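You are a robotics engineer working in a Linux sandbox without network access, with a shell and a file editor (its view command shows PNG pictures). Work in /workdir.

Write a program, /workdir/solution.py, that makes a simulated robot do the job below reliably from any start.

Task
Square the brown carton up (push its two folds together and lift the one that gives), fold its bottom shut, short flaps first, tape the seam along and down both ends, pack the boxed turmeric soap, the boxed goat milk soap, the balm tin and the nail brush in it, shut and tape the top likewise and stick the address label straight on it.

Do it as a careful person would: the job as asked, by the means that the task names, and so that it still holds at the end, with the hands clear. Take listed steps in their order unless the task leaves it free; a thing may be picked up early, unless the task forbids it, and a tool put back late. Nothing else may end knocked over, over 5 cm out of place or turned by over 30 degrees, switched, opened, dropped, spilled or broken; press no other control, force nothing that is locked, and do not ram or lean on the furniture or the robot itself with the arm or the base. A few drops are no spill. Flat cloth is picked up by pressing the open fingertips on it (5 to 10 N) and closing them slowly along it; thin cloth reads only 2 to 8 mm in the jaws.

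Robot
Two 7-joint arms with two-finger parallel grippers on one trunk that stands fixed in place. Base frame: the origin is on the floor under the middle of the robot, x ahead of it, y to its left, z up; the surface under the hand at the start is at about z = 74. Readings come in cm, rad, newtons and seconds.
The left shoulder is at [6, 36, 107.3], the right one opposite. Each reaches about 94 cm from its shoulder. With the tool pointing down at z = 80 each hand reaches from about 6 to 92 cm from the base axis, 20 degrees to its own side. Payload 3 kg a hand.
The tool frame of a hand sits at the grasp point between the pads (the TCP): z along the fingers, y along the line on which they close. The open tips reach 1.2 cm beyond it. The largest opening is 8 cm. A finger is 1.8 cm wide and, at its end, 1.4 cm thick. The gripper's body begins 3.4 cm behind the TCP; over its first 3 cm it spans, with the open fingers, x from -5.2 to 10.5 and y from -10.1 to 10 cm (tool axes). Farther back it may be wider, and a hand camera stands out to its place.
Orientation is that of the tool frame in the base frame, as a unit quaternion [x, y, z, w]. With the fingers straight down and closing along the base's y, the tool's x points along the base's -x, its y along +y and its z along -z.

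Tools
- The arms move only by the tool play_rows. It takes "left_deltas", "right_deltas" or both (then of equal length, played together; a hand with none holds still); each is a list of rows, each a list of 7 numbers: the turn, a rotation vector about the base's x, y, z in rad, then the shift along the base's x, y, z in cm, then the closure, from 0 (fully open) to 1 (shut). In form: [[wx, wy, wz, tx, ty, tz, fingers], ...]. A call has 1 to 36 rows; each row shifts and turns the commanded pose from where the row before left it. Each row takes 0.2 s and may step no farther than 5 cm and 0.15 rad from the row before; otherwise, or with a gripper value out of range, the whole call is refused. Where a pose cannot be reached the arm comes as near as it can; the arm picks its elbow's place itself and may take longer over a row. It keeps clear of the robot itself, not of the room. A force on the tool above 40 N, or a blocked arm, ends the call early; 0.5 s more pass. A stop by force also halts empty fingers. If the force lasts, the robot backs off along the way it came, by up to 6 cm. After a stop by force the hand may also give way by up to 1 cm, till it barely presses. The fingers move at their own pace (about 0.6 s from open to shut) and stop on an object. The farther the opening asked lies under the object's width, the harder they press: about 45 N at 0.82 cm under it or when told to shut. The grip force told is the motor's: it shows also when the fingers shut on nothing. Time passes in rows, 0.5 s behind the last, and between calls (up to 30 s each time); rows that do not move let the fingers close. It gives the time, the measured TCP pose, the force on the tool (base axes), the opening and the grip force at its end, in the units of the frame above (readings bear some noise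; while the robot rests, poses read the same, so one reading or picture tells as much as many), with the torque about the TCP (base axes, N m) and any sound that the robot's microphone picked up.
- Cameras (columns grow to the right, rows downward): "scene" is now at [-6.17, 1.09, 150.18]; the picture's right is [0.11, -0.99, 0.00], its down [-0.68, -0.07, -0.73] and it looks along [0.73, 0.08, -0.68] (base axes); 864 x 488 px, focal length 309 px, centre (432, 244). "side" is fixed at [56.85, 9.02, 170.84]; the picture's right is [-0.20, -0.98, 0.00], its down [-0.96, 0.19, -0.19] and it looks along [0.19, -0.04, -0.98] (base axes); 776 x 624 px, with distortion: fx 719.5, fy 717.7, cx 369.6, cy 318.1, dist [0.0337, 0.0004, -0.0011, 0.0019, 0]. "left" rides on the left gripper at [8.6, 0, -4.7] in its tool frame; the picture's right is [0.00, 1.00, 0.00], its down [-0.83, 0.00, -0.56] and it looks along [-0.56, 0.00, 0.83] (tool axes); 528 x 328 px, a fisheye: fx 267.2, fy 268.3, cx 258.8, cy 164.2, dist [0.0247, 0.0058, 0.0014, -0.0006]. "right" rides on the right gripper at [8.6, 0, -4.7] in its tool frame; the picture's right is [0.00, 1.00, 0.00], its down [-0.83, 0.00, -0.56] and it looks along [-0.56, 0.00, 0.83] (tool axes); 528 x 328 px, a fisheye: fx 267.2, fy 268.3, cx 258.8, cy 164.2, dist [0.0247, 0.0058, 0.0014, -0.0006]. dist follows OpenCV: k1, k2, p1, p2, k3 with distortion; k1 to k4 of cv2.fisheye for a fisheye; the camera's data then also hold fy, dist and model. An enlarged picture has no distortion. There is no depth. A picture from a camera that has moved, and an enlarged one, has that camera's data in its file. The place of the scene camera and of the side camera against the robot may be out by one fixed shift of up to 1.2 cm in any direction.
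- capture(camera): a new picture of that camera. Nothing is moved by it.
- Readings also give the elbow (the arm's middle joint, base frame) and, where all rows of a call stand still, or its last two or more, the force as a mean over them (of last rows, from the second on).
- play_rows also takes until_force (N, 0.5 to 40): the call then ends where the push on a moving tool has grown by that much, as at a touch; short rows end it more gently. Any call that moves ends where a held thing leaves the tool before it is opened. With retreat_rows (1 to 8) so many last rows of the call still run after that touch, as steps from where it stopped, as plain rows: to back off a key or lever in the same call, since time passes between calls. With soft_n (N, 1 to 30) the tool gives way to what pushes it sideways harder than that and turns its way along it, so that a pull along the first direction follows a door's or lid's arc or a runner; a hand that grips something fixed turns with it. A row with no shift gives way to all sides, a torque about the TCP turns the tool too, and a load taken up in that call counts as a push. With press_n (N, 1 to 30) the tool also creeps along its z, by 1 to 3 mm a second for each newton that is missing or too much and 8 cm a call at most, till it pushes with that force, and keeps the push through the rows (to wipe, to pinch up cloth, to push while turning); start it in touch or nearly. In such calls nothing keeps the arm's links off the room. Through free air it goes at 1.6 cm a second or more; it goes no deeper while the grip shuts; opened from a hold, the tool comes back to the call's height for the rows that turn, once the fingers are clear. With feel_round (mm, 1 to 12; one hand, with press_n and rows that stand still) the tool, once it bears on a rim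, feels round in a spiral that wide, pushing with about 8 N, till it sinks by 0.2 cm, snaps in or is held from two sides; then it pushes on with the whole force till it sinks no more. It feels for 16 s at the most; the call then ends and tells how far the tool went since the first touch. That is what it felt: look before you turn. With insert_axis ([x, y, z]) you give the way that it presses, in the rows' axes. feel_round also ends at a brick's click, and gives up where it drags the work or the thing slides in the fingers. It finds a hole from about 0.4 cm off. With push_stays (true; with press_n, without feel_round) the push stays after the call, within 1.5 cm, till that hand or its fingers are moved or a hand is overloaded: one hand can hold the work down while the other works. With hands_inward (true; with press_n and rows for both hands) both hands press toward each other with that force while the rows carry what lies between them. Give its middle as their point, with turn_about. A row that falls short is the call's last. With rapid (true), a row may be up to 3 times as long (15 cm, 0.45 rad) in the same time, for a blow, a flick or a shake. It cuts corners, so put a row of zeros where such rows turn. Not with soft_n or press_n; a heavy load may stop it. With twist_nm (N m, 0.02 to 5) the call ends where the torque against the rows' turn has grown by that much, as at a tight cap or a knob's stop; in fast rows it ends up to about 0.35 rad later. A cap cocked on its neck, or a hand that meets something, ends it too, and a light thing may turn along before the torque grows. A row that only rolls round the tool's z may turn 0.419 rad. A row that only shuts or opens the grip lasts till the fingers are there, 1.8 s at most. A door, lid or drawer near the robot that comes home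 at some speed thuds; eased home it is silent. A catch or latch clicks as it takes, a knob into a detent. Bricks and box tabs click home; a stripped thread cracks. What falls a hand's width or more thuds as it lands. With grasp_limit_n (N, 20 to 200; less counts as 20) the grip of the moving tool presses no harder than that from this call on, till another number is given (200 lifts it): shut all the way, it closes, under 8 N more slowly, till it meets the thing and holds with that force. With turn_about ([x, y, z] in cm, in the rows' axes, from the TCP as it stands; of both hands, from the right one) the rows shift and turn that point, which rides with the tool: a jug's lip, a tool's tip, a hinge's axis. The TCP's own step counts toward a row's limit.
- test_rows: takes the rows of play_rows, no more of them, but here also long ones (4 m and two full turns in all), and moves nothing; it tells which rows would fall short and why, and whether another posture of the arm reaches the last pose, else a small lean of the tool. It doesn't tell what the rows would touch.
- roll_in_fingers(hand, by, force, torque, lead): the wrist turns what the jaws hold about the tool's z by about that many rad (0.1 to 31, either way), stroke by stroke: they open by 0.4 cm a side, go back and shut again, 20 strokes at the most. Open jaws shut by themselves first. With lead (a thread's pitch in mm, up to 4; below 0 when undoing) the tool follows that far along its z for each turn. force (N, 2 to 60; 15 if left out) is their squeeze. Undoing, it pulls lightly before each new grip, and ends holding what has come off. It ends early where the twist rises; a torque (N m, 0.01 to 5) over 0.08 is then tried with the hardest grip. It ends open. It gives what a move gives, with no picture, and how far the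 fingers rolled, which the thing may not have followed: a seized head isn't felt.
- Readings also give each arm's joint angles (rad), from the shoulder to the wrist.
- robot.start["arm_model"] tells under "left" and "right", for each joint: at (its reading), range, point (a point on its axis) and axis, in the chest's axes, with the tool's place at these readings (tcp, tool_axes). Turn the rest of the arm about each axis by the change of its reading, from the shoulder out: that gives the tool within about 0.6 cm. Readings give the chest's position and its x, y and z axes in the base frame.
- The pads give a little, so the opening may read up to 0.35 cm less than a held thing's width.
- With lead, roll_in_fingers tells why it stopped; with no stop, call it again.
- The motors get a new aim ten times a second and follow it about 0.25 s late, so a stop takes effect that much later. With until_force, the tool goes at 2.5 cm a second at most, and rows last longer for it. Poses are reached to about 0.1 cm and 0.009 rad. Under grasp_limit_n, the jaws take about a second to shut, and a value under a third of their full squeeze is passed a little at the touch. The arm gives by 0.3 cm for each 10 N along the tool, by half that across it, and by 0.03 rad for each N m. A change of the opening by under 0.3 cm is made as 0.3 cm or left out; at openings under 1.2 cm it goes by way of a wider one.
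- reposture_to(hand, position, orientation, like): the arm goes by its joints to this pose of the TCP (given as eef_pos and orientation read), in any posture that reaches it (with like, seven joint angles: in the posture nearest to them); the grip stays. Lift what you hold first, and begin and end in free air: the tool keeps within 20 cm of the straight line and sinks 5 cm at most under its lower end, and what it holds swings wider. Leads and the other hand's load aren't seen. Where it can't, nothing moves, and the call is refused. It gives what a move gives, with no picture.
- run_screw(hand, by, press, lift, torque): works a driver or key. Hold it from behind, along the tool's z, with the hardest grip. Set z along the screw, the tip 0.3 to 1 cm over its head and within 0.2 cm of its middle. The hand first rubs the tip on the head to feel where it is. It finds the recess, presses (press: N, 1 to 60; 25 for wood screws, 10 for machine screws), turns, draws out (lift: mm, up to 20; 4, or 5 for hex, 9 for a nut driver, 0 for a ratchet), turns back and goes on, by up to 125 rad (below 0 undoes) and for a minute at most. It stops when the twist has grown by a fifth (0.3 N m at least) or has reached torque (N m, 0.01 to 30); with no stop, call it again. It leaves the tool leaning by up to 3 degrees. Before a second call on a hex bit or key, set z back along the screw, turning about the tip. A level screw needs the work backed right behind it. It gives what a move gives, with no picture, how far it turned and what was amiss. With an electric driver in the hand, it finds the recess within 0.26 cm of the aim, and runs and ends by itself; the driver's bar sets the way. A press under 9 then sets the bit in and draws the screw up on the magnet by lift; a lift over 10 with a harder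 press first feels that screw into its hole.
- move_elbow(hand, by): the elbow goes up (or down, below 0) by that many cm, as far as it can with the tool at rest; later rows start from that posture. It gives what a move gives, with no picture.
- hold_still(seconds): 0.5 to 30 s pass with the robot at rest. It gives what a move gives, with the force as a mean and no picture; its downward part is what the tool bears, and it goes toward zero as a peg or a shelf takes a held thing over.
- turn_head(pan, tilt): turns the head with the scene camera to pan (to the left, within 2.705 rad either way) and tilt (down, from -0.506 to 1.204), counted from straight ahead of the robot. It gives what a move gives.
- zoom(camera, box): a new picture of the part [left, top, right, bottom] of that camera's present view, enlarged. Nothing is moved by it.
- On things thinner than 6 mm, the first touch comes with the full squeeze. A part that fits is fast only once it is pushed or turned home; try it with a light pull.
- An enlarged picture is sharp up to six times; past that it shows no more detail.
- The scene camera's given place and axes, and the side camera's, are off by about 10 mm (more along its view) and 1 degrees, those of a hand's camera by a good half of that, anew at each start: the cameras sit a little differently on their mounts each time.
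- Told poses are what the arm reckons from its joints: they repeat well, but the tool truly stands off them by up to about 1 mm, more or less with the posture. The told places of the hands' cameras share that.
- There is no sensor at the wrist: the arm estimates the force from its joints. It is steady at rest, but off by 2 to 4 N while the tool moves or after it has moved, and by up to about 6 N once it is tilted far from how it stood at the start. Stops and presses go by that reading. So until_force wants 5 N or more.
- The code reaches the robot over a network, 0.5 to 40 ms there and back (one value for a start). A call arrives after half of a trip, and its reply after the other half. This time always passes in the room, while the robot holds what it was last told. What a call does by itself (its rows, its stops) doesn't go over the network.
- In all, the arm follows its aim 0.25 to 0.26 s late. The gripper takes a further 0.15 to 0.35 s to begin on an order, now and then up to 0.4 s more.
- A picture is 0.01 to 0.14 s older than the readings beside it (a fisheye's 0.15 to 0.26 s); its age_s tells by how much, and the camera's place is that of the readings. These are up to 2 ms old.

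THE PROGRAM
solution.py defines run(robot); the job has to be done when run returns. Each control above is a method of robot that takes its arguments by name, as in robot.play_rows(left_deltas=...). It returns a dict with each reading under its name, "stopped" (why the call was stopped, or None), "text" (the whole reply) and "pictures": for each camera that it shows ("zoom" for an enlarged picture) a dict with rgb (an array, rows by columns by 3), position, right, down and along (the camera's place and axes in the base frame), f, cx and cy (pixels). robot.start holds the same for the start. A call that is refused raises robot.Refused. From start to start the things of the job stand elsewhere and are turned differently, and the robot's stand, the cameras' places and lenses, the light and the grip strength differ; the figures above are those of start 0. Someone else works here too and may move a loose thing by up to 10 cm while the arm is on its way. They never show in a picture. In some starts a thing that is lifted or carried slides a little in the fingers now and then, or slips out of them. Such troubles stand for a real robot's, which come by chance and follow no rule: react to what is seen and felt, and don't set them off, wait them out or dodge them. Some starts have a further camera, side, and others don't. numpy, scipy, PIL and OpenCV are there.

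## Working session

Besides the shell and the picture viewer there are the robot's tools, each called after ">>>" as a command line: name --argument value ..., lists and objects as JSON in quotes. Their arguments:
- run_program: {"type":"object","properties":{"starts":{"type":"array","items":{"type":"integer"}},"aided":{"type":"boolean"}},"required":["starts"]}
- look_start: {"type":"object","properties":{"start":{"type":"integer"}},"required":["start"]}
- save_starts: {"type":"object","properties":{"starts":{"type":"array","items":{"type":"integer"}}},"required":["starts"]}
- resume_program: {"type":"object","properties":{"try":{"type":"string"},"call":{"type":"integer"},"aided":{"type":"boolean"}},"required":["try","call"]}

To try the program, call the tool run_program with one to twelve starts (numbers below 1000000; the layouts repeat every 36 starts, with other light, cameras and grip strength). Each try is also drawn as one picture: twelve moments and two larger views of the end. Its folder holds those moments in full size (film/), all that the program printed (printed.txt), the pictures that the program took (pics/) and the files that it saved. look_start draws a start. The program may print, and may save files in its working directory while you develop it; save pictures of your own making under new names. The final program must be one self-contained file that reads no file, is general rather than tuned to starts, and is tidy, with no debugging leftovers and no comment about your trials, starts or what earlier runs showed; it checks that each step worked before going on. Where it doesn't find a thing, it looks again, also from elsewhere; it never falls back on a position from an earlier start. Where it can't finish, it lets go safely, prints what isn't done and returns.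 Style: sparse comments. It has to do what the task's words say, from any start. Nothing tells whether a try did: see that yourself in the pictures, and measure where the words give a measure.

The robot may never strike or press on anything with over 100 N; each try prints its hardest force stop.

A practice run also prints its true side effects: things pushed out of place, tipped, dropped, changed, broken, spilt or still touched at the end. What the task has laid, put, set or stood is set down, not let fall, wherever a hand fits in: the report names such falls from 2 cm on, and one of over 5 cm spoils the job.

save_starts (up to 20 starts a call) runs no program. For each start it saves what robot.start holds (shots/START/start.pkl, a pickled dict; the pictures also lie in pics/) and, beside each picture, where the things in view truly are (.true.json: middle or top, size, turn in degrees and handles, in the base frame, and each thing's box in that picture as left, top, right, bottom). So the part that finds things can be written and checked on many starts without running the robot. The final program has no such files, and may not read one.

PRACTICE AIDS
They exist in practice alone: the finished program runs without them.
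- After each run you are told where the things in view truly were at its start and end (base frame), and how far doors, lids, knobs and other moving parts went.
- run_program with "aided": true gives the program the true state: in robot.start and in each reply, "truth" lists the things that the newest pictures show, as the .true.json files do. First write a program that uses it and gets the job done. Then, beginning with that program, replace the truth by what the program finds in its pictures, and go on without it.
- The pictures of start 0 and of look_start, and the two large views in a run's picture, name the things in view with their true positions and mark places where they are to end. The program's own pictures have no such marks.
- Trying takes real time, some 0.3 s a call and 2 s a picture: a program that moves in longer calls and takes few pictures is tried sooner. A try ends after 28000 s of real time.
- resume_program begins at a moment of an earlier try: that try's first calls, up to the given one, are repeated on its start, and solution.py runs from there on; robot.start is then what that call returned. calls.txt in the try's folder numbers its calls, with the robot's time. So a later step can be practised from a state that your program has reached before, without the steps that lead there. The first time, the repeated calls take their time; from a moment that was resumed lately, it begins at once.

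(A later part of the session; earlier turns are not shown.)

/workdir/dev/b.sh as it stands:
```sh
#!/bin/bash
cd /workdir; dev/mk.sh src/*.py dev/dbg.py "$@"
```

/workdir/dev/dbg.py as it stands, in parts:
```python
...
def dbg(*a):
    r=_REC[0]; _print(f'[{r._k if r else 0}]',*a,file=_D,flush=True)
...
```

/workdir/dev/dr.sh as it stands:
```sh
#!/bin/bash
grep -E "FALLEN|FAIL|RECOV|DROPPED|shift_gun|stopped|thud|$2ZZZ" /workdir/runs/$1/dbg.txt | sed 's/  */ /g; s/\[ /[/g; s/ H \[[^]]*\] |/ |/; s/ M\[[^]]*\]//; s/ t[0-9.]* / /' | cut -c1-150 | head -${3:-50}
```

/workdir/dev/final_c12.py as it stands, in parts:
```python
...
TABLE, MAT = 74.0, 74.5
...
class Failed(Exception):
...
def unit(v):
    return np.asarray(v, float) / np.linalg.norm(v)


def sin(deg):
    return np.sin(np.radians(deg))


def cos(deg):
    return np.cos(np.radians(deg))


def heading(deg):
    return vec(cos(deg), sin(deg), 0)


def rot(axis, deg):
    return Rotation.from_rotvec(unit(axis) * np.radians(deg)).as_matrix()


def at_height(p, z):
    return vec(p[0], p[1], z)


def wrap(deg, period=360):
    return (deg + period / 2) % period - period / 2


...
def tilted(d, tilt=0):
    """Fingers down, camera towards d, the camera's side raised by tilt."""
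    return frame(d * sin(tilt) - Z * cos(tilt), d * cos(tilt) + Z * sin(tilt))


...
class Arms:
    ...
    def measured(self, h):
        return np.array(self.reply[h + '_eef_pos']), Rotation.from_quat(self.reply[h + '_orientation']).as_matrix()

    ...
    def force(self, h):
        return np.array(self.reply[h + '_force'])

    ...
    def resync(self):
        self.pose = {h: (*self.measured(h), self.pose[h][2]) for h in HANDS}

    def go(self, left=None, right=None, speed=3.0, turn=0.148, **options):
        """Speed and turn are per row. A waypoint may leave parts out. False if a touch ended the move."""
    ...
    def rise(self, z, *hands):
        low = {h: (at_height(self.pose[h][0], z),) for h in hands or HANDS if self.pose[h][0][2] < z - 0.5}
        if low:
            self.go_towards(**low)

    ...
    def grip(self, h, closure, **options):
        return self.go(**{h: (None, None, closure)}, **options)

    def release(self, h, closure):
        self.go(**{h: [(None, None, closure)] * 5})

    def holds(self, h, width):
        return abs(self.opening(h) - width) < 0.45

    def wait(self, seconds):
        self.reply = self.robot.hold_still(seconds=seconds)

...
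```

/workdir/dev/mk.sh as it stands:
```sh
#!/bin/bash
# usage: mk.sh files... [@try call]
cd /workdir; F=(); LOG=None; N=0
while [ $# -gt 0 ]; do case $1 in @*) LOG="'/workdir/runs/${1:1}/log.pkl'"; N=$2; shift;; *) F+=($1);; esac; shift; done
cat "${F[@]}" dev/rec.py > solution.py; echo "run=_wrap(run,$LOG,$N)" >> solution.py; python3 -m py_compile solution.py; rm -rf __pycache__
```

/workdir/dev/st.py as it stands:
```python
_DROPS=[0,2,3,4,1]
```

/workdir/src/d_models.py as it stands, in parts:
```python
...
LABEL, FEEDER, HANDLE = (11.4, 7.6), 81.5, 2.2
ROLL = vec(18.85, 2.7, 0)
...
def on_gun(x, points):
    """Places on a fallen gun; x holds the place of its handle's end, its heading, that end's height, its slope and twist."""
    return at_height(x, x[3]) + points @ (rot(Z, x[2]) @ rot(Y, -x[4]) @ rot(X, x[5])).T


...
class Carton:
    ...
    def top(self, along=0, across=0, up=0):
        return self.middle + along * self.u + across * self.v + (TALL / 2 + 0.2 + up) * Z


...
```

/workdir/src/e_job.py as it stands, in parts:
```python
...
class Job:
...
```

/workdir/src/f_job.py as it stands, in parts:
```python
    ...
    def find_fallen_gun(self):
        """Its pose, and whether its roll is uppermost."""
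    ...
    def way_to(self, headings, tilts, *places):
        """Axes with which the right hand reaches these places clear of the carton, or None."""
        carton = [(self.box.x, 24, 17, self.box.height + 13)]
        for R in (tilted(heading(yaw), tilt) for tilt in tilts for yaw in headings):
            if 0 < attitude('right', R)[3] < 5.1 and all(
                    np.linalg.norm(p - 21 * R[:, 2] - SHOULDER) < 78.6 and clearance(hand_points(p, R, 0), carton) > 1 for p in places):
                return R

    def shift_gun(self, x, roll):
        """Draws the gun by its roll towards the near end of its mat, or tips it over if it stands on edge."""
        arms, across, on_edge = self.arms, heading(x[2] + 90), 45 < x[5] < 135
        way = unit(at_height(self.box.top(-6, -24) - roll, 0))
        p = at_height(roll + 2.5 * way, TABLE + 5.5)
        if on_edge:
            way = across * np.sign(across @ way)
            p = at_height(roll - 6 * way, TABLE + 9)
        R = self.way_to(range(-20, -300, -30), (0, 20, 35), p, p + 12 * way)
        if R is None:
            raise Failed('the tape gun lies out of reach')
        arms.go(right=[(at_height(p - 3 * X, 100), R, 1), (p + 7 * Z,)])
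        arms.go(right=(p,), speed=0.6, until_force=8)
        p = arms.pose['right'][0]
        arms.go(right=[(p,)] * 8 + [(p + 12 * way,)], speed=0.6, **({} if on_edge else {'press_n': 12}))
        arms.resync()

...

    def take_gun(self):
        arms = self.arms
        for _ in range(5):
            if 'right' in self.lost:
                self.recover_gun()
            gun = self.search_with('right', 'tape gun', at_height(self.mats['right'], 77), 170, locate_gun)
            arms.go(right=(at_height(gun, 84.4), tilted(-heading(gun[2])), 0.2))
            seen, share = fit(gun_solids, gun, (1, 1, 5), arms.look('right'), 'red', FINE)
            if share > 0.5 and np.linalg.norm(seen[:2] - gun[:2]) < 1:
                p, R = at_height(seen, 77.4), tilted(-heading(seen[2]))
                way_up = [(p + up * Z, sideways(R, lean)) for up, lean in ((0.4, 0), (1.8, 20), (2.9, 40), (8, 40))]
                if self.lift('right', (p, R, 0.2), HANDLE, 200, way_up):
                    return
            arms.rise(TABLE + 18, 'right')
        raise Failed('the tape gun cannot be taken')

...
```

```bash
cd /workdir && dev/dr.sh 104_start151; grep -n "dangle_gun" runs/104_start151/dbg.txt | sed 's/  */ /g' | cut -c1-150 | tail -32
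```

```text
[157] DROPPED 0
[168] FALLEN [104.38 -33.02 159.16 75.26 20.77 90.72] False | TRUE H[99.4 -31.2 77.2] C-H[-8.9 3.1 1.7] yaw 161.0 tilt 90
[169] go shift_gun:1162 r [89.1 -20.83 90.1 ] F[0 0 -2] w0.0
[170] go shift_gun:1163 r [89.17 -20.82 83.99] F[-1 0 0] w0.0 >> stopped in row 12 (right hand): the force on the tool changed by as much as was asked
[171] go shift_gun:1165 r [84.79 -32.04 83.61] F[-1 1 -1] w0.0
[181] FALLEN [102.43 -37.54 176.08 76.05 1.29 179.19] False | TRUE H[96.7 -37.1 76.3] C-H[-9.2 2.4 0.9] yaw 176.0 tilt 174
[182] go shift_gun:1162 r [81.37 -33.09 86.5 ] F[0 1 -1] w0.0
[183] go shift_gun:1163 r [81.33 -33.04 82. ] F[0 1 2] w0.0 >> stopped in row 10 (right hand): the force on the tool changed by as much as was asked; 
[184] go shift_gun:1165 r [70.12 -30. 81.49] F[6 0 9] w0.0
[194] FALLEN [87.07 -43.43 148.75 76.31 1.82 182.01] False | TRUE H[83.6 -41.3 76.6] C-H[-7.1 6.3 0.6] yaw 149.0 tilt 176
[200] go dangle_gun:1181 r [67.07 -39.81 97.49] F[-5 1 -1] w2.2 >> stopped in row 30 (right hand): the force on the tool changed by as much as was ask
[212] FALLEN [65.52 -35.16 304.45 77.28 0.03 0.1 ] True | TRUE H[68.7 -39.9 77.4] C-H[6.7 -6.7 0. ] yaw -55.0 tilt 0
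[218] go dangle_gun:1181 r [70.85 -39.61 100.52] F[-3 0 -2] w2.2 >> stopped in row 21 (right hand): the force on the tool changed by as much as was as
[229] FALLEN [50.05 -43.89 10.51 73.67 27.61 88.77] False | TRUE H[55.1 -42.9 76.4] C-H[9. 1.8 2.6] yaw 11.0 tilt 90
[236] go dangle_gun:1181 r [65.63 -39.49 95.44] F[-1 0 -2] w3.39 >> stopped in row 35 (right hand): the force on the tool changed by as much as was as
[263] FAIL the tape gun cannot be seen
[291] FAIL the tape gun cannot be seen
[311] FALLEN [68.62 -45.86 152.65 81.89 -1.49 89.01] False | TRUE H[65.1 -39.5 91.6] C-H[-4.5 -0.1 -8.4] yaw -180.0 tilt 90
[313] go dangle_gun:1172 r [66.62 -44.57 86.26] F[-4 2 5] w7.99 >> stopped in row 4 (right hand): the force on the tool passed its limit at 58 N (the 
[313] FAIL a hand met something in its way
[313] MISHAP a hand met something in its way ['recover_gun:1196', 'dangle_gun:1172', 'go:376'] stopped in row 4 (right hand): the force on the tool pa
145:[195] go dangle_gun:1171 t325.0 r [ 85.03 -42.12 81.79] F[-2 1 0] w7.99 M[-0.2 -0.2 0.3]
146:[196] go dangle_gun:1172 t326.6 r [ 85. -42.09 76.65] F[0 0 2] w7.99 M[-0.2 0.1 0.2]
147:[197] go dangle_gun:1173 t329.7 r [ 85.01 -42.12 76.66] F[0 0 1] w2.2 M[-0.2 0.2 0.1]
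148:[198] go dangle_gun:1176 t339.5 r [ 76.11 -39.67 108.42] F[ 1 0 -5] w2.2 M[-0.3 -0.2 0.1]
149:[199] go dangle_gun:1177 t344.3 r [ 76.12 -39.73 108.52] F[-2 0 -6] w2.2 M[-0.1 0.1 0.2]
150:[200] go dangle_gun:1181 t351.5 r [ 67.07 -39.81 97.49] F[-5 1 -1] w2.2 M[-0. 0. 0.2] >> stopped in row 30 (right hand): the force on the tool cha
151:[201] go dangle_gun:1182 t353.8 r [ 67.11 -39.78 97.46] F[-1 0 -2] w7.99 M[ 0.1 -0.2 0.2]
161:[213] go dangle_gun:1171 t370.6 r [ 66.93 -37.32 82.65] F[ 0 0 -1] w7.99 M[-0. 0.1 0.2]
162:[214] go dangle_gun:1172 t372.1 r [ 66.9 -37.26 77.73] F[-1 1 0] w7.99 M[-0. 0.2 0.3]
163:[215] go dangle_gun:1173 t375.3 r [ 66.9 -37.25 77.75] F[-1 0 0] w2.2 M[0. 0.2 0.4]
164:[216] go dangle_gun:1176 t380.4 r [ 75.97 -39.75 108.51] F[ 0 1 -4] w2.2 M[-0.1 0.2 0. ]
165:[217] go dangle_gun:1177 t385.3 r [ 75.96 -39.72 108.6 ] F[-2 0 -5] w2.2 M[-0. 0.1 0.3]
166:[218] go dangle_gun:1181 t390.5 r [ 70.85 -39.61 100.52] F[-3 0 -2] w2.2 M[-0.3 0.2 0.4] >> stopped in row 21 (right hand): the force on the tool 
167:[219] go dangle_gun:1182 t392.8 r [ 70.89 -39.58 100.5 ] F[-3 0 0] w7.97 M[0.1 0. 0.3]
176:[230] go dangle_gun:1171 t407.9 r [ 52.22 -43.59 81.28] F[-1 1 1] w7.97 M[-0.2 0.1 0.2]
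177:[231] go dangle_gun:1172 t409.6 r [ 52.19 -43.49 76.27] F[ 0 1 -1] w7.97 M[-0.2 0.2 0.3]
178:[232] go dangle_gun:1173 t412.2 r [ 52.24 -43.49 76.35] F[0 1 0] w3.4 M[-0.1 0.3 0.3]
179:[233] go dangle_gun:1176 t418.5 r [ 75.93 -39.71 108.51] F[-1 0 -4] w3.4 M[-0. -0. 0.1]
180:[234] go dangle_gun:1177 t426.4 r [ 76.03 -39.68 108.52] F[-2 0 -4] w3.4 M[0.1 0.1 0.2]
181:[235] go dangle_gun:1177 t428.8 r [ 75.99 -39.54 108.46] F[-3 1 -6] w3.4 M[ 0.3 -0. 0.4]
182:[236] go dangle_gun:1181 t437.1 r [ 65.63 -39.49 95.44] F[-1 0 -2] w3.39 M[-0.1 -0.1 0.2] >> stopped in row 35 (right hand): the force on the tool
183:[237] go dangle_gun:1182 t440.1 r [ 65.63 -39.66 95.25] F[-2 0 0] w7.99 M[ 0. -0. 0.2]
239:[312] go dangle_gun:1171 t528.8 r [ 66.44 -44.71 87.09] F[-1 0 -1] w7.99 M[-0.2 0. 0.3]
240:[313] go dangle_gun:1172 t530.1 r [ 66.62 -44.57 86.26] F[-4 2 5] w7.99 M[ 0.1 -0.2 0.4] >> stopped in row 4 (right hand): the force on the tool p
242:[313] MISHAP a hand met something in its way ['recover_gun:1196', 'dangle_gun:1172', 'go:376'] stopped in row 4 (right hand): the force on the too
```

View /workdir/runs/104_start151/film.png

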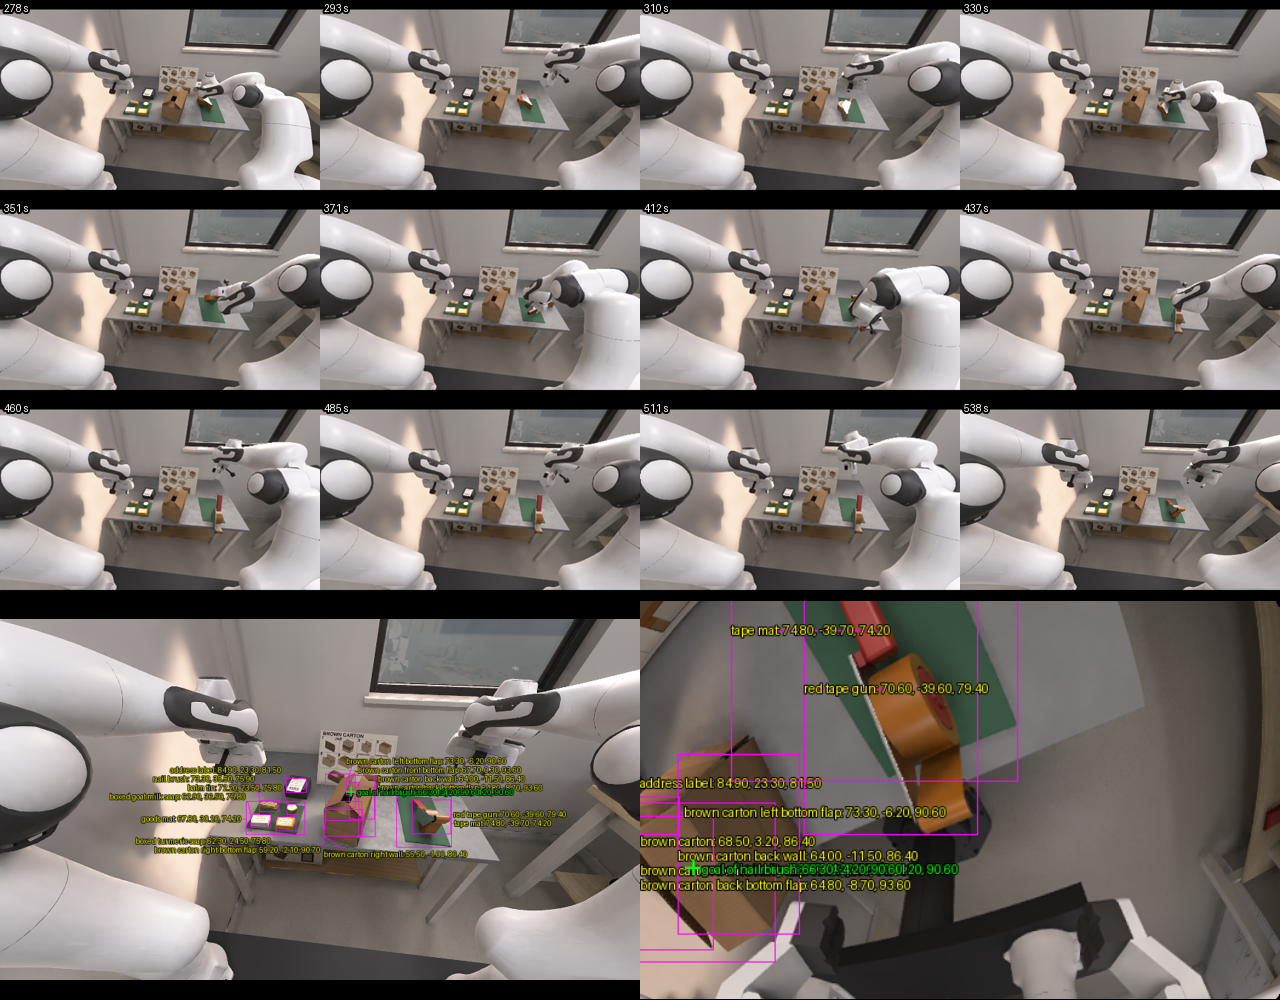

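```bash
cd /workdir && python3 - <<'E'
s=open('src/f_job.py').read()
a=s.index("    def shift_gun"); b=s.index("    def take_gun")
s=s[:a]+'''    def shove(self, p, way, **options):
        """Comes down at p with the fingers shut and goes along the way."""
        arms, R = self.arms, self.way_to(range(-20, -300, -30), (0, 20, 35), p, p + way)
        if R is None:
            raise Failed('the tape gun lies out of reach')
        arms.go(right=[(at_height(p - 3 * X, 104), R, 1), (p + 8 * Z,)])
        arms.go(right=(p,), speed=0.6, until_force=8)
        p = arms.pose['right'][0]
        arms.go(right=[(p,)] * 8 + [(p + way,)], speed=0.6, **options)
        arms.resync()

    def dangle_gun(self, p, R, upper):
        """Lifts the gun by its handle's end and lays it on its mat; the side that swings to upper comes uppermost."""
        arms, nose = self.arms, at_height(self.mats['right'], MAT) + 12 * X
        arms.go(right=[(at_height(p - 3 * X, 100), R, 0), (p + 5 * Z,)])
        if arms.go(right=(p,), speed=0.6, until_force=12):
            arms.grip('right', 1, grasp_limit_n=20)
        if arms.holds('right', HANDLE):
            arms.go(right=[(p + 6 * Z,), (at_height(p + nose, 200) / 2,), (nose + 33 * Z, tilted(unit(R[:, 0] * (X + Y))))], speed=1.5)
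            arms.go(right=(None, tilted(X * np.sign(R[:, 0] @ upper))), turn=0.1)
            arms.go(right=(nose + 22 * Z,), speed=0.5, until_force=6)
            length = arms.pose['right'][0][2] - MAT - 0.2
            for angle in range(6, 91, 6):
                out = Z * cos(angle) - X * sin(angle)
                arms.go(right=(nose + length * out + 2.9 * sin(angle) * Z,), speed=1)
                length += np.clip(0.02 * (arms.force('right') @ out - 2), -0.2, 0.6)
        arms.release('right', 0)

    def recover_gun(self):
        """Gets a gun that has slipped out back onto its mat, the roll uppermost."""
        for _ in range(8):
            x, roll_up = self.find_fallen_gun()
            end, roll = on_gun(x, np.array([2.5 * X, ROLL]))
            to_mat = at_height(self.mats['right'] - roll, 0)
            if roll_up and abs(wrap(x[2])) < 45 and np.linalg.norm(to_mat) < 12:
                return
            end[2] = max(end[2] + 0.3, TABLE + 2.3)
            R = self.way_to((x[2] + 180, x[2]), (0, 18), end)
            if 45 < x[5] < 135:
                way = heading(x[2] + 90) * np.sign(heading(x[2] + 90) @ to_mat)
                self.shove(at_height(roll - 6 * way, TABLE + 9), 12 * way)
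            elif R is None:
                way = unit(at_height(self.box.top(-6, -24) - roll, 0))
                self.shove(at_height(roll + 2.5 * way, TABLE + 5.5), 12 * way, press_n=12)
            else:
                self.dangle_gun(end, R, heading(x[2] if roll_up else x[2] + 180))
            self.arms.rise(100, 'right')
        raise Failed('the tape gun cannot be brought back to its mat')

'''+s[b:]
open('src/f_job.py','w').write(s)
E
sed -i 's/shift_gun/shove/' dev/dr.sh
dev/b.sh dev/st.py dev/drop.py @103_start151 194
```

```text
(no output)
```

>>> resume_program --try "103_start151" --call 194 --aided true

```text
start 151: the program ran to its end; ended at 540 s after 138 calls; force stops 0; side effects: none; picture: runs/105_start151/film.png
truly, at the start (base frame, cm): brown carton middle [68.8, -0.1, 74.2], turned -81.0 degrees; boxed turmeric soap middle [62.3, 24.5, 75.8], turned -90.0 degrees; brown carton inside top [64.7, -0.7, 81.8], turned -81.0 degrees; boxed goat milk soap middle [62.9, 36.5, 75.8], turned -86.0 degrees; balm tin middle [72.2, 23.5, 75.8], turned -93.0 degrees; nail brush middle [73.3, 35.5, 75.9], turned -99.0 degrees; address label middle [84.9, 23.3, 81.5], turned -97.0 degrees; brown carton left bottom flap middle [60.2, 2.2, 74.8], turned to 0.0 degrees (shut 90.0, open 0.0); brown carton front bottom flap middle [60.3, -1.4, 74.2], turned to 0.0 degrees (shut 90.0, open 0.0); brown carton back bottom flap middle [62.6, -16.2, 75.1], turned to 0.0 degrees (shut 90.0, open 0.0); brown carton left wall middle [68.3, 3.4, 74.8], turned to 2.0 degrees (shut 90.0, open 0.0); goods mat middle [67.8, 30.2, 74.2], turned -93.0 degrees; brown carton back wall middle [71.1, -14.9, 75.1], turned to 178.0 degrees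 (shut 90.0, open 0.0); brown carton left top flap middle [76.5, 4.7, 74.8], turned to 0.0 degrees (shut 90.0, open 0.0); brown carton front top flap middle [77.4, 1.2, 74.2], turned to 0.0 degrees (shut 90.0, open 0.0); brown carton back top flap middle [79.7, -13.6, 75.1], turned to 0.0 degrees (shut 90.0, open 0.0)
truly, at the end (base frame, cm): brown carton middle [68.5, 3.2, 86.4], turned 163.0 degrees; boxed turmeric soap middle [62.3, 24.5, 75.8], turned -90.0 degrees; brown carton inside top [66.3, -4.2, 90.6], turned 163.0 degrees; boxed goat milk soap middle [62.9, 36.5, 75.8], turned -86.0 degrees; balm tin middle [72.2, 23.5, 75.8], turned -93.0 degrees; nail brush middle [73.3, 35.5, 75.9], turned -99.0 degrees; address label middle [84.9, 23.3, 81.5], turned -97.0 degrees; red tape gun middle [92.2, -42.7, 77.4], turned 140.0 degrees; tape mat middle [74.9, -39.7, 74.2], turned -92.0 degrees; goods mat middle [67.8, 30.2, 74.2], turned -93.0 degrees; brown carton front bottom flap middle [67.7, 0.3, 93.6], turned to 51.4 degrees (shut 90.0, open 0.0); brown carton right bottom flap middle [59.2, -2.1, 90.7], turned to 92.5 degrees (shut 90.0, open 0.0); brown carton left wall middle [77.0, -7.4, 86.4], turned to 89.3 degrees (shut 90.0, open 0.0); brown carton left bottom flap middle [73.3, -6.2, 90.6], turned to 93.5 degrees (shut 90.0, open 0.0); brown carton back bottom flap middle [64.8, -8.7, 93.6], turned to 50.5 degrees (shut 90.0, open 0.0); brown carton right wall middle [55.5, -1.0, 86.4], turned to 89.3 degrees (shut 90.0, open 0.0)
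truly, parts that move: brown carton left bottom flap turns from 90 (shut) to 0 (open) degrees: 0 at the start, 0 to 93.5 on the way, 93.5 at the end; brown carton front bottom flap turns from 90 (shut) to 0 (open) degrees: 0 at the start, 0 to 51.4 on the way, 51.4 at the end; brown carton back bottom flap turns from 90 (shut) to 0 (open) degrees: 0 at the start, 0 to 50.5 on the way, 50.5 at the end; brown carton left wall turns from 90 (shut) to 0 (open) degrees: 2 at the start, 2 to 89.3 on the way, 89.3 at the end; brown carton back wall turns from 90 (shut) to 0 (open) degrees: 178 at the start, 90.7 to 178 on the way, 90.7 at the end; brown carton left top flap turns from 90 (shut) to 0 (open) degrees: 0 at the start, 0 to 0 on the way, 0 at the end; brown carton front top flap turns from 90 (shut) to 0 (open) degrees: 0 at the start, 0 to 0.9 on the way, 0.9 at the end; brown carton back top flap turns from 90 (shut) to 0 (open) degrees: 0 at the start, 0 to 0.9 on the way, 0.9 at the end
!! replay args differ at call 169 play_rows
```

```bash
cd /workdir && dev/dr.sh 105_start151 | tail -n +10; grep "dangle_gun" runs/105_start151/dbg.txt | sed 's/  */ /g; s/go dangle_gun:[0-9]* t[0-9.]* r//; s/M\[.*\]//' | cut -c1-70 | head -22
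```

```text
[194] FALLEN [87.07 -43.43 148.75 76.31 1.82 182.01] False | TRUE H[83.6 -41.3 76.6] C-H[-7.1 6.3 0.6] yaw 149.0 tilt 176
[198] FAIL a place is out of reach
[211] FALLEN [99.82 -55.66 136.12 75.06 24.99 93.64] False | TRUE H[95.9 -51.9 77.3] C-H[-6.7 6.4 2. ] yaw 136.0 tilt 90
[212] go shove:1156 r [92.54 -40.32 91.04] F[-2 0 0] w0.0
[213] go shove:1157 r [92.53 -40.26 85.63] F[-1 1 0] w0.0 >> stopped in row 12 (right hand): the force on the tool changed by as much as was asked; th
[214] go shove:1159 r [84.16 -49.26 86.59] F[-4 -3 15] w0.0
[239] FALLEN [90.85 -62.44 153.11 76.01 -1.39 179.7 ] False | TRUE H[85.8 -59.7 76.1] C-H[-7.3 6. 0.6] yaw 151.0 tilt 175
[240] go shove:1156 r [73.7 -49.69 87.54] F[0 0 0] w0.0
[241] go shove:1157 r [73.71 -49.68 81.16] F[0 0 0] w0.0 >> stopped in row 13 (right hand): the force on the tool changed by as much as was asked; the
[242] go shove:1159 r [66.12 -40.48 75.91] F[0 -1 4] w0.0
[267] FAIL the tape gun cannot be seen
[295] FALLEN [88.88 -63.02 150.21 76.07 -2.05 180.92] False | TRUE H[84.1 -60.1 76.1] C-H[-7.1 6.3 0.6] yaw 149.0 tilt 176
[296] go shove:1156 r [72.31 -49.3 87.5 ] F[0 0 1] w0.0
[297] go shove:1157 r [72.31 -49.3 81.18] F[-2 0 2] w0.0 >> stopped in row 13 (right hand): the force on the tool changed by as much as was asked; the
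[298] go shove:1159 r [64.93 -39.94 75.81] F[0 0 0] w0.0
[323] FALLEN [87.9 -62.46 150.59 76.17 -2.71 177.81] False | TRUE H[83.1 -59.7 76.1] C-H[-7.3 6.2 0.6] yaw 150.0 tilt 175
[327] FAIL a place is out of reach
[195]  [ 84.96 -42.09 81.71] F[-1 2 0] w7.99 
[196]  [ 84.98 -42.12 76.63] F[-2 0 0] w7.99 
[197]  [ 84.99 -42.11 76.65] F[-1 0 0] w2.2 
[198]  [ 86.65 -40.12 104.49] F[ 0 0 -5] w2.2  >> right hand out of re
[198] MISHAP a place is out of reach ['recover_gun:1196', 'dangle_gun:
[324]  [ 85.73 -61.27 81.36] F[-1 0 0] w7.99 
[325]  [ 85.66 -61.31 76.37] F[-1 1 1] w7.99 
[326]  [ 85.73 -61.27 76.45] F[0 1 1] w2.27 
[327]  [ 86.65 -44. 104.58] F[ 0 1 -4] w2.2  >> right hand out of reac
[327] MISHAP a place is out of reach ['recover_gun:1196', 'dangle_gun:
```

```bash
cd /workdir && python3 - <<'E'
s=open('src/f_job.py').read()
s=s.replace('''            arms.go(right=[(p + 6 * Z,), (at_height(p + nose, 200) / 2,), (nose + 33 * Z, tilted(unit(R[:, 0] * (X + Y))))], speed=1.5)
            arms.go(right=(None, tilted(X * np.sign(R[:, 0] @ upper))), turn=0.1)
''','''            over, d = nose + 33 * Z - 12 * X, X * np.sign(R[:, 0] @ upper)
            arms.go(right=[(p + 6 * Z,), (at_height(p + 2 * over, 300) / 3,), (over, tilted(unit(R[:, 0] * (X + Y))))], speed=1.5)
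            arms.go(right=[(None, tilted(d)), (nose + 32 * Z, rot(Y, -25) @ tilted(d))], speed=1, turn=0.1)
''')
s=s.replace("arms.go(right=(nose + length * out + 2.9 * sin(angle) * Z,), speed=1)","arms.go(right=(nose + length * out + 2.9 * sin(angle) * Z, rot(Y, angle / 3.6 - 25) @ tilted(d)), speed=1)")
s=s.replace("self.shove(at_height(roll + 2.5 * way, TABLE + 5.5), 12 * way, press_n=12)","self.shove(at_height(roll, TABLE + 5.5), 12 * way, press_n=12, insert_axis=[0, 0, -1])")
s=s.replace("(0, 20, 35), p, p + way)","(0, 20, 35, 50), p, p + way)")
open('src/f_job.py','w').write(s)
E
dev/b.sh dev/st.py dev/drop.py @105_start151 197
```

```text
(no output)
```

>>> resume_program --try "105_start151" --call 197 --aided true

```text
start 151: the program ran to its end; ended at 466 s after 104 calls; force stops 0; side effects: order gun on the floor; picture: runs/106_start151/film.png
truly, at the start (base frame, cm): brown carton middle [68.8, -0.1, 74.2], turned -81.0 degrees; boxed turmeric soap middle [62.3, 24.5, 75.8], turned -90.0 degrees; brown carton inside top [64.7, -0.7, 81.8], turned -81.0 degrees; boxed goat milk soap middle [62.9, 36.5, 75.8], turned -86.0 degrees; balm tin middle [72.2, 23.5, 75.8], turned -93.0 degrees; nail brush middle [73.3, 35.5, 75.9], turned -99.0 degrees; address label middle [84.9, 23.3, 81.5], turned -97.0 degrees; brown carton left bottom flap middle [60.2, 2.2, 74.8], turned to 0.0 degrees (shut 90.0, open 0.0); brown carton front bottom flap middle [60.3, -1.4, 74.2], turned to 0.0 degrees (shut 90.0, open 0.0); brown carton back bottom flap middle [62.6, -16.2, 75.1], turned to 0.0 degrees (shut 90.0, open 0.0); brown carton left wall middle [68.3, 3.4, 74.8], turned to 2.0 degrees (shut 90.0, open 0.0); goods mat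 middle [67.8, 30.2, 74.2], turned -93.0 degrees; brown carton back wall middle [71.1, -14.9, 75.1], turned to 178.0 degrees (shut 90.0, open 0.0); brown carton left top flap middle [76.5, 4.7, 74.8], turned to 0.0 degrees (shut 90.0, open 0.0); brown carton front top flap middle [77.4, 1.2, 74.2], turned to 0.0 degrees (shut 90.0, open 0.0); brown carton back top flap middle [79.7, -13.6, 75.1], turned to 0.0 degrees (shut 90.0, open 0.0)
truly, at the end (base frame, cm): brown carton middle [68.5, 3.2, 86.4], turned 163.0 degrees; boxed turmeric soap middle [62.3, 24.5, 75.8], turned -90.0 degrees; brown carton inside top [66.3, -4.2, 90.6], turned 163.0 degrees; boxed goat milk soap middle [62.9, 36.5, 75.8], turned -86.0 degrees; balm tin middle [72.2, 23.5, 75.8], turned -93.0 degrees; nail brush middle [73.3, 35.5, 75.9], turned -99.0 degrees; address label middle [84.9, 23.3, 81.5], turned -97.0 degrees; goods mat middle [67.8, 30.2, 74.2], turned -93.0 degrees; brown carton front bottom flap middle [67.7, 0.3, 93.6], turned to 51.4 degrees (shut 90.0, open 0.0); brown carton right bottom flap middle [59.2, -2.1, 90.7], turned to 92.5 degrees (shut 90.0, open 0.0); tape mat middle [74.9, -39.7, 74.2], turned -92.0 degrees; brown carton right wall middle [55.5, -1.0, 86.4], turned to 89.3 degrees (shut 90.0, open 0.0)
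truly, parts that move: brown carton left bottom flap turns from 90 (shut) to 0 (open) degrees: 0 at the start, 0 to 93.5 on the way, 93.5 at the end; brown carton front bottom flap turns from 90 (shut) to 0 (open) degrees: 0 at the start, 0 to 51.4 on the way, 51.4 at the end; brown carton back bottom flap turns from 90 (shut) to 0 (open) degrees: 0 at the start, 0 to 50.5 on the way, 50.5 at the end; brown carton left wall turns from 90 (shut) to 0 (open) degrees: 2 at the start, 2 to 89.3 on the way, 89.3 at the end; brown carton back wall turns from 90 (shut) to 0 (open) degrees: 178 at the start, 90.7 to 178 on the way, 90.7 at the end; brown carton left top flap turns from 90 (shut) to 0 (open) degrees: 0 at the start, 0 to 0 on the way, 0 at the end; brown carton front top flap turns from 90 (shut) to 0 (open) degrees: 0 at the start, 0 to 0.9 on the way, 0.9 at the end; brown carton back top flap turns from 90 (shut) to 0 (open) degrees: 0 at the start, 0 to 0.9 on the way, 0.9 at the end
!! replay args differ at call 182 play_rows
```

```bash
cd /workdir && dev/dr.sh 106_start151 | tail -n +10; grep "dangle_gun" runs/106_start151/dbg.txt | sed 's/  */ /g; s/go dangle_gun:[0-9]* t[0-9.]* r//; s/M\[.*\]//' | cut -c1-70 | head -24
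```

```text
[194] FALLEN [87.07 -43.43 148.75 76.31 1.82 182.01] False | TRUE H[83.6 -41.3 76.6] C-H[-7.1 6.3 0.6] yaw 149.0 tilt 176
[200] go dangle_gun:1172 r [87.06 -39.63 100.71] F[-1 1 -4] w2.2 >> stopped in row 14 (right hand): the force on the tool changed by as much as was as
[217] go recover_gun:1198 r [61.81 -39.59 100.03] F[0 0 -2] w7.99 >> heard: thud
[241] FAIL the tape gun cannot be seen
[269] FAIL the tape gun cannot be seen
[297] FAIL the tape gun cannot be seen
[195]  [ 84.96 -42.09 81.71] F[-1 2 0] w7.99 
[196]  [ 84.98 -42.12 76.63] F[-2 0 0] w7.99 
[197]  [ 84.99 -42.11 76.65] F[-1 0 0] w2.2 
[198]  [ 75.06 -39.57 107.39] F[ 0 1 -5] w2.2 
[199]  [ 87.01 -39.63 106.45] F[-2 1 -4] w2.2 
[200]  [ 87.06 -39.63 100.71] F[-1 1 -4] w2.2  >> stopped in row 14 (r
[201]  [ 84.31 -39.61 100.7 ] F[-1 0 -4] w2.2 
[202]  [ 81.57 -39.58 100.46] F[ 0 0 -5] w2.2 
[203]  [ 79.06 -39.56 100.11] F[-1 1 1] w2.2 
[204]  [ 76.54 -39.68 99.37] F[0 1 0] w2.2 
[205]  [ 74.1 -39.66 98.27] F[ 0 0 -3] w2.2 
[206]  [ 71.93 -39.59 96.85] F[-2 0 -3] w2.2 
[207]  [ 69.92 -39.63 95.49] F[-1 0 0] w2.2 
[208]  [ 68.05 -39.6 93.85] F[ 1 0 -3] w2.2 
[209]  [ 66.4 -39.64 91.84] F[-1 0 -3] w2.2 
[210]  [ 64.98 -39.62 89.74] F[-1 0 -3] w2.2 
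[211]  [ 63.95 -39.58 87.67] F[ 1 -1 3] w2.2 
[212]  [ 62.86 -39.56 85.17] F[-2 1 -2] w2.2 
[213]  [ 62.28 -39.63 82.72] F[-1 0 0] w2.2 
[214]  [ 61.88 -39.67 80.23] F[-1 1 2] w2.2 
[215]  [ 61.84 -39.58 77.65] F[0 2 6] w2.2 
[216]  [ 61.74 -39.57 77.75] F[0 0 1] w7.99 
```

```bash
cd /workdir && cat > dev/hang.py <<'E'
def _truegun(arms,tag):
    r=arms.robot.capture(camera='scene'); t={t['name']:t for t in r.get('truth',[])}.get('red tape gun')
    if t and 'handles' in t:
        C,H=np.array(t['centre']),np.array(t['handles'][0]); p=arms.measured('right')[0]; a=unit(H-p)
        dbg('HANG',tag,'p',p,'H-p',H-p,'C-p',C-p,'lean %.0f'%np.degrees(np.arctan2((C-p)[0],-(C-p)[2])),'F',arms.force('right'))
    else: dbg('HANG',tag,'unseen')
def _dg(self,p,R,upper):
    arms, nose = self.arms, at_height(self.mats['right'], MAT) + 12 * X
    arms.go(right=[(at_height(p - 3 * X, 100), R, 0), (p + 5 * Z,)])
    if arms.go(right=(p,), speed=0.6, until_force=12):
        arms.grip('right', 1, grasp_limit_n=20)
    over, d = nose + 33 * Z - 12 * X, X * np.sign(R[:, 0] @ upper)
    arms.go(right=[(p + 6 * Z,), (at_height(p + 2 * over, 300) / 3,), (over, tilted(unit(R[:, 0] * (X + Y))))], speed=1.5)
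    _truegun(arms,'up')
    for a in (0,25,50,70,85):
        arms.go(right=(None,rot(Y,-a)@tilted(d)),turn=0.1); _truegun(arms,a)
    arms.wait(3); _truegun(arms,'wait')
    arms.go(right=(over-12*Z,),speed=.5,until_force=6); _truegun(arms,'touch')
    for k in range(4):
        arms.go(right=(arms.pose['right'][0]-2*Z,),speed=.5,until_force=20); _truegun(arms,'down')
    raise _End
Job.dangle_gun=_dg
E
dev/b.sh dev/st.py dev/drop.py dev/hang.py @105_start151 197
```

```text
(no output)
```

>>> resume_program --try "105_start151" --call 197 --aided true

```text
start 151: the program ran to its end; ended at 556 s after 133 calls; force stops 0; side effects: none; picture: runs/107_start151/film.png
truly, at the start (base frame, cm): brown carton middle [68.8, -0.1, 74.2], turned -81.0 degrees; boxed turmeric soap middle [62.3, 24.5, 75.8], turned -90.0 degrees; brown carton inside top [64.7, -0.7, 81.8], turned -81.0 degrees; boxed goat milk soap middle [62.9, 36.5, 75.8], turned -86.0 degrees; balm tin middle [72.2, 23.5, 75.8], turned -93.0 degrees; nail brush middle [73.3, 35.5, 75.9], turned -99.0 degrees; address label middle [84.9, 23.3, 81.5], turned -97.0 degrees; brown carton left bottom flap middle [60.2, 2.2, 74.8], turned to 0.0 degrees (shut 90.0, open 0.0); brown carton front bottom flap middle [60.3, -1.4, 74.2], turned to 0.0 degrees (shut 90.0, open 0.0); brown carton back bottom flap middle [62.6, -16.2, 75.1], turned to 0.0 degrees (shut 90.0, open 0.0); brown carton left wall middle [68.3, 3.4, 74.8], turned to 2.0 degrees (shut 90.0, open 0.0); goods mat middle [67.8, 30.2, 74.2], turned -93.0 degrees; brown carton back wall middle [71.1, -14.9, 75.1], turned to 178.0 degrees (shut 90.0, open 0.0); brown carton left top flap middle [76.5, 4.7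, 74.8], turned to 0.0 degrees (shut 90.0, open 0.0); brown carton front top flap middle [77.4, 1.2, 74.2], turned to 0.0 degrees (shut 90.0, open 0.0); brown carton back top flap middle [79.7, -13.6, 75.1], turned to 0.0 degrees (shut 90.0, open 0.0)
truly, at the end (base frame, cm): brown carton middle [68.6, 3.7, 86.4], turned 165.0 degrees; boxed turmeric soap middle [62.3, 24.5, 75.8], turned -90.0 degrees; brown carton inside top [66.6, -3.7, 90.6], turned 165.0 degrees; boxed goat milk soap middle [62.9, 36.5, 75.8], turned -86.0 degrees; balm tin middle [72.2, 23.5, 75.8], turned -93.0 degrees; nail brush middle [73.3, 35.5, 75.9], turned -99.0 degrees; address label middle [84.9, 23.3, 81.5], turned -97.0 degrees; tape mat middle [74.9, -39.7, 74.2], turned -92.0 degrees; red tape gun middle [78.6, -26.3, 77.0], turned -47.0 degrees; brown carton back bottom flap middle [64.9, -8.2, 93.6], turned to 50.4 degrees (shut 90.0, open 0.0); brown carton back wall middle [64.1, -11.0, 86.4], turned to 91.8 degrees (shut 90.0, open 0.0); goods mat middle [67.8, 30.2, 74.2], turned -93.0 degrees; brown carton left bottom flap middle [73.5, -5.5, 90.6], turned to 93.4 degrees (shut 90.0, open 0.0); brown carton left wall middle [77.1, -6.6, 86.4], turned to 88.2 degrees (shut 90.0, open 0.0); brown carton front bottom flap middle [67.8, 0.8, 93.6], turned to 51.3 degrees (shut 90.0, open 0.0); brown carton right bottom flap middle [59.2, -1.8, 90.7], turned to 92.5 degrees (shut 90.0, open 0.0)
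truly, parts that move: brown carton left bottom flap turns from 90 (shut) to 0 (open) degrees: 0 at the start, 0 to 93.5 on the way, 93.4 at the end; brown carton front bottom flap turns from 90 (shut) to 0 (open) degrees: 0 at the start, 0 to 51.4 on the way, 51.3 at the end; brown carton back bottom flap turns from 90 (shut) to 0 (open) degrees: 0 at the start, 0 to 50.5 on the way, 50.4 at the end; brown carton left wall turns from 90 (shut) to 0 (open) degrees: 2 at the start, 2 to 89.3 on the way, 88.2 at the end; brown carton back wall turns from 90 (shut) to 0 (open) degrees: 178 at the start, 90.7 to 178 on the way, 91.8 at the end; brown carton left top flap turns from 90 (shut) to 0 (open) degrees: 0 at the start, 0 to 0 on the way, 0 at the end; brown carton front top flap turns from 90 (shut) to 0 (open) degrees: 0 at the start, 0 to 1 on the way, 1 at the end; brown carton back top flap turns from 90 (shut) to 0 (open) degrees: 0 at the start, 0 to 0.9 on the way, 0.7 at the end
!! replay args differ at call 182 play_rows
```

```bash
cd /workdir && grep HANG runs/107_start151/dbg.txt | sed 's/  */ /g'
```

```text
[199] HANG up p [ 75.04 -39.62 107.43] H-p [-1.04 0.62 -1.83] C-p [-5.84 5.52 -8.43] lean -35 F [ 0.7 0.7 -5.6]
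[201] HANG 0 p [ 75.08 -39.61 107.43] H-p [-1.28 0.01 -1.73] C-p [-7.88 1.91 -8.33] lean -43 F [ 0.4 0.3 -3.6]
[203] HANG 25 p [ 75.05 -39.63 107.47] H-p [ 0.35 0.03 -2.47] C-p [ -1.45 1.73 -11.67] lean -7 F [-0.8 0.7 -4.7]
[205] HANG 50 p [ 75.06 -39.62 107.44] H-p [ 1.34 -0.08 -2.14] C-p [ 3.34 1.72 -11.34] lean 16 F [-3.1 -0.4 -4.2]
[207] HANG 70 p [ 75.05 -39.64 107.52] H-p [ 1.55 0.04 -2.62] C-p [ 3.55 1.74 -11.72] lean 17 F [-3.3 -0.3 -4.3]
[244] HANG up p [ 75.11 -39.79 107.51] H-p [ 0.59 -0.61 -3.51] C-p [ 3.99 -1.61 -12.31] lean 18 F [ 0.4 0.8 -4.6]
[247] HANG 0 p [ 75.11 -39.83 107.62] H-p [-0.81 0.03 -3.52] C-p [ -3.81 -1.77 -12.32] lean -17 F [ 0.5 0.4 -4.1]
[249] HANG 25 p [ 75.11 -39.86 107.59] H-p [ 0.79 -0.04 -3.49] C-p [ 1.69 -1.84 -12.79] lean 8 F [-1.3 0. -4.8]
[251] HANG 50 p [ 75.07 -39.87 107.58] H-p [ 1.63 -0.03 -3.58] C-p [ 4.53 -1.83 -12.38] lean 20 F [-2.2 0.2 -4.9]
[253] HANG 70 p [ 75.06 -39.79 107.58] H-p [ 1.64 -0.01 -4.08] C-p [ 4.24 -1.81 -13.08] lean 18 F [-3.9 0.6 -4.1]
[317] HANG up p [ 74.95 -39.6 107.5 ] H-p [-0.05 0.1 -1. ] C-p [ 0.85 6.5 -7.9 ] lean 6 F [-0.8 0.6 -4.8]
[319] HANG 0 p [ 75.03 -39.54 107.54] H-p [-0.13 0.04 -0.94] C-p [-6.43 1.84 -7.84] lean -39 F [ 0.7 -0.3 -4. ]
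[321] HANG 25 p [ 75. -39.51 107.41] H-p [ 0.3 0.01 -0.91] C-p [-2.5 1.71 -9.81] lean -14 F [-0.2 0. -5. ]
[323] HANG 50 p [ 74.98 -39.56 107.44] H-p [ 0.62 -0.04 -0.64] C-p [ 1.82 1.76 -9.94] lean 10 F [-2.9 -0.8 -4.2]
[325] HANG 70 p [ 74.96 -39.56 107.46] H-p [ 0.84 -0.04 -0.76] C-p [ 3.74 1.76 -9.66] lean 21 F [-4.1 0.2 -5.2]
```

```bash
cd /workdir && python3 - <<'E'
s=open('src/f_job.py').read()
a=s.index("            over, d = nose + 33"); b=s.index("        arms.release('right', 0)\n\n    def recover_gun")
s=s[:a]+'''            over, R = nose + 33 * Z - 9 * X, tilted(unit(R[:, 0] * (X + Y)))
            arms.go(right=[(p + 6 * Z,), (at_height(p + 2 * over, 300) / 3,), (over, R)], speed=1.5)
            R = tilted(X * np.sign(R[:, 0] @ upper))
            arms.go(right=[(None, R), (None, rot(Y, -62) @ R)], turn=0.1)
            arms.go(right=(over - 13 * Z,), speed=0.5, until_force=6)
            length = np.linalg.norm(arms.pose['right'][0] - nose) - 0.3
            for angle in range(24, 91, 6):
                out = Z * cos(angle) - X * sin(angle)
                arms.go(right=(nose + length * out + (angle - 18) / 25 * Z, rot(Y, max(-62, 1.2 * angle - 108)) @ R), speed=1)
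                length += np.clip(0.025 * (arms.force('right') @ out - 2), -0.2, 0.7)
'''+s[b:]
open('src/f_job.py','w').write(s)
E
dev/b.sh dev/st.py dev/drop.py @105_start151 197
```

```text
(no output)
```

>>> resume_program --try "105_start151" --call 197 --aided true

```text
start 151: the program ran to its end; ended at 508 s after 90 calls; force stops 0; side effects: none; picture: runs/108_start151/film.png
truly, at the start (base frame, cm): brown carton middle [68.8, -0.1, 74.2], turned -81.0 degrees; boxed turmeric soap middle [62.3, 24.5, 75.8], turned -90.0 degrees; brown carton inside top [64.7, -0.7, 81.8], turned -81.0 degrees; boxed goat milk soap middle [62.9, 36.5, 75.8], turned -86.0 degrees; balm tin middle [72.2, 23.5, 75.8], turned -93.0 degrees; nail brush middle [73.3, 35.5, 75.9], turned -99.0 degrees; address label middle [84.9, 23.3, 81.5], turned -97.0 degrees; brown carton left bottom flap middle [60.2, 2.2, 74.8], turned to 0.0 degrees (shut 90.0, open 0.0); brown carton front bottom flap middle [60.3, -1.4, 74.2], turned to 0.0 degrees (shut 90.0, open 0.0); brown carton back bottom flap middle [62.6, -16.2, 75.1], turned to 0.0 degrees (shut 90.0, open 0.0); brown carton left wall middle [68.3, 3.4, 74.8], turned to 2.0 degrees (shut 90.0, open 0.0); goods mat middle [67.8, 30.2, 74.2], turned -93.0 degrees; brown carton back wall middle [71.1, -14.9, 75.1], turned to 178.0 degrees (shut 90.0, open 0.0); brown carton left top flap middle [76.5, 4.7, 74.8], turned to 0.0 degrees (shut 90.0, open 0.0); brown carton front top flap middle [77.4, 1.2, 74.2], turned to 0.0 degrees (shut 90.0, open 0.0); brown carton back top flap middle [79.7, -13.6, 75.1], turned to 0.0 degrees (shut 90.0, open 0.0)
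truly, at the end (base frame, cm): brown carton middle [68.6, 3.3, 86.4], turned 164.0 degrees; boxed turmeric soap middle [62.3, 24.5, 75.8], turned -90.0 degrees; brown carton inside top [66.5, -4.1, 90.6], turned 164.0 degrees; boxed goat milk soap middle [62.9, 36.5, 75.8], turned -86.0 degrees; balm tin middle [72.2, 23.5, 75.8], turned -93.0 degrees; nail brush middle [73.3, 35.5, 75.9], turned -99.0 degrees; address label middle [84.9, 23.3, 81.5], turned -97.0 degrees; brown carton left bottom flap middle [73.4, -6.0, 90.6], turned to 93.5 degrees (shut 90.0, open 0.0); brown carton left wall middle [77.0, -7.1, 86.4], turned to 88.5 degrees (shut 90.0, open 0.0); brown carton back bottom flap middle [64.8, -8.6, 93.6], turned to 50.5 degrees (shut 90.0, open 0.0); red tape gun middle [88.5, -39.2, 77.2], turned -60.0 degrees; brown carton back wall middle [64.0, -11.4, 86.4], turned to 91.5 degrees (shut 90.0, open 0.0); brown carton front bottom flap middle [67.7, 0.4, 93.6], turned to 51.3 degrees (shut 90.0, open 0.0); brown carton left top flap middle [77.0, -7.1, 78.2], turned to 0.0 degrees (shut 90.0, open 0.0); tape mat middle [74.9, -39.7, 74.2], turned -92.0 degrees; goods mat middle [67.8, 30.2, 74.2], turned -93.0 degrees
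truly, parts that move: brown carton left bottom flap turns from 90 (shut) to 0 (open) degrees: 0 at the start, 0 to 93.5 on the way, 93.5 at the end; brown carton front bottom flap turns from 90 (shut) to 0 (open) degrees: 0 at the start, 0 to 51.4 on the way, 51.3 at the end; brown carton back bottom flap turns from 90 (shut) to 0 (open) degrees: 0 at the start, 0 to 59.8 on the way, 50.5 at the end; brown carton left wall turns from 90 (shut) to 0 (open) degrees: 2 at the start, 2 to 89.3 on the way, 88.5 at the end; brown carton back wall turns from 90 (shut) to 0 (open) degrees: 178 at the start, 90.7 to 178 on the way, 91.5 at the end; brown carton left top flap turns from 90 (shut) to 0 (open) degrees: 0 at the start, 0 to 0 on the way, 0 at the end; brown carton front top flap turns from 90 (shut) to 0 (open) degrees: 0 at the start, 0 to 0 on the way, 0 at the end; brown carton back top flap turns from 90 (shut) to 0 (open) degrees: 0 at the start, -0.9 to 0.9 on the way, -0.9 at the end
!! replay args differ at call 182 play_rows
```

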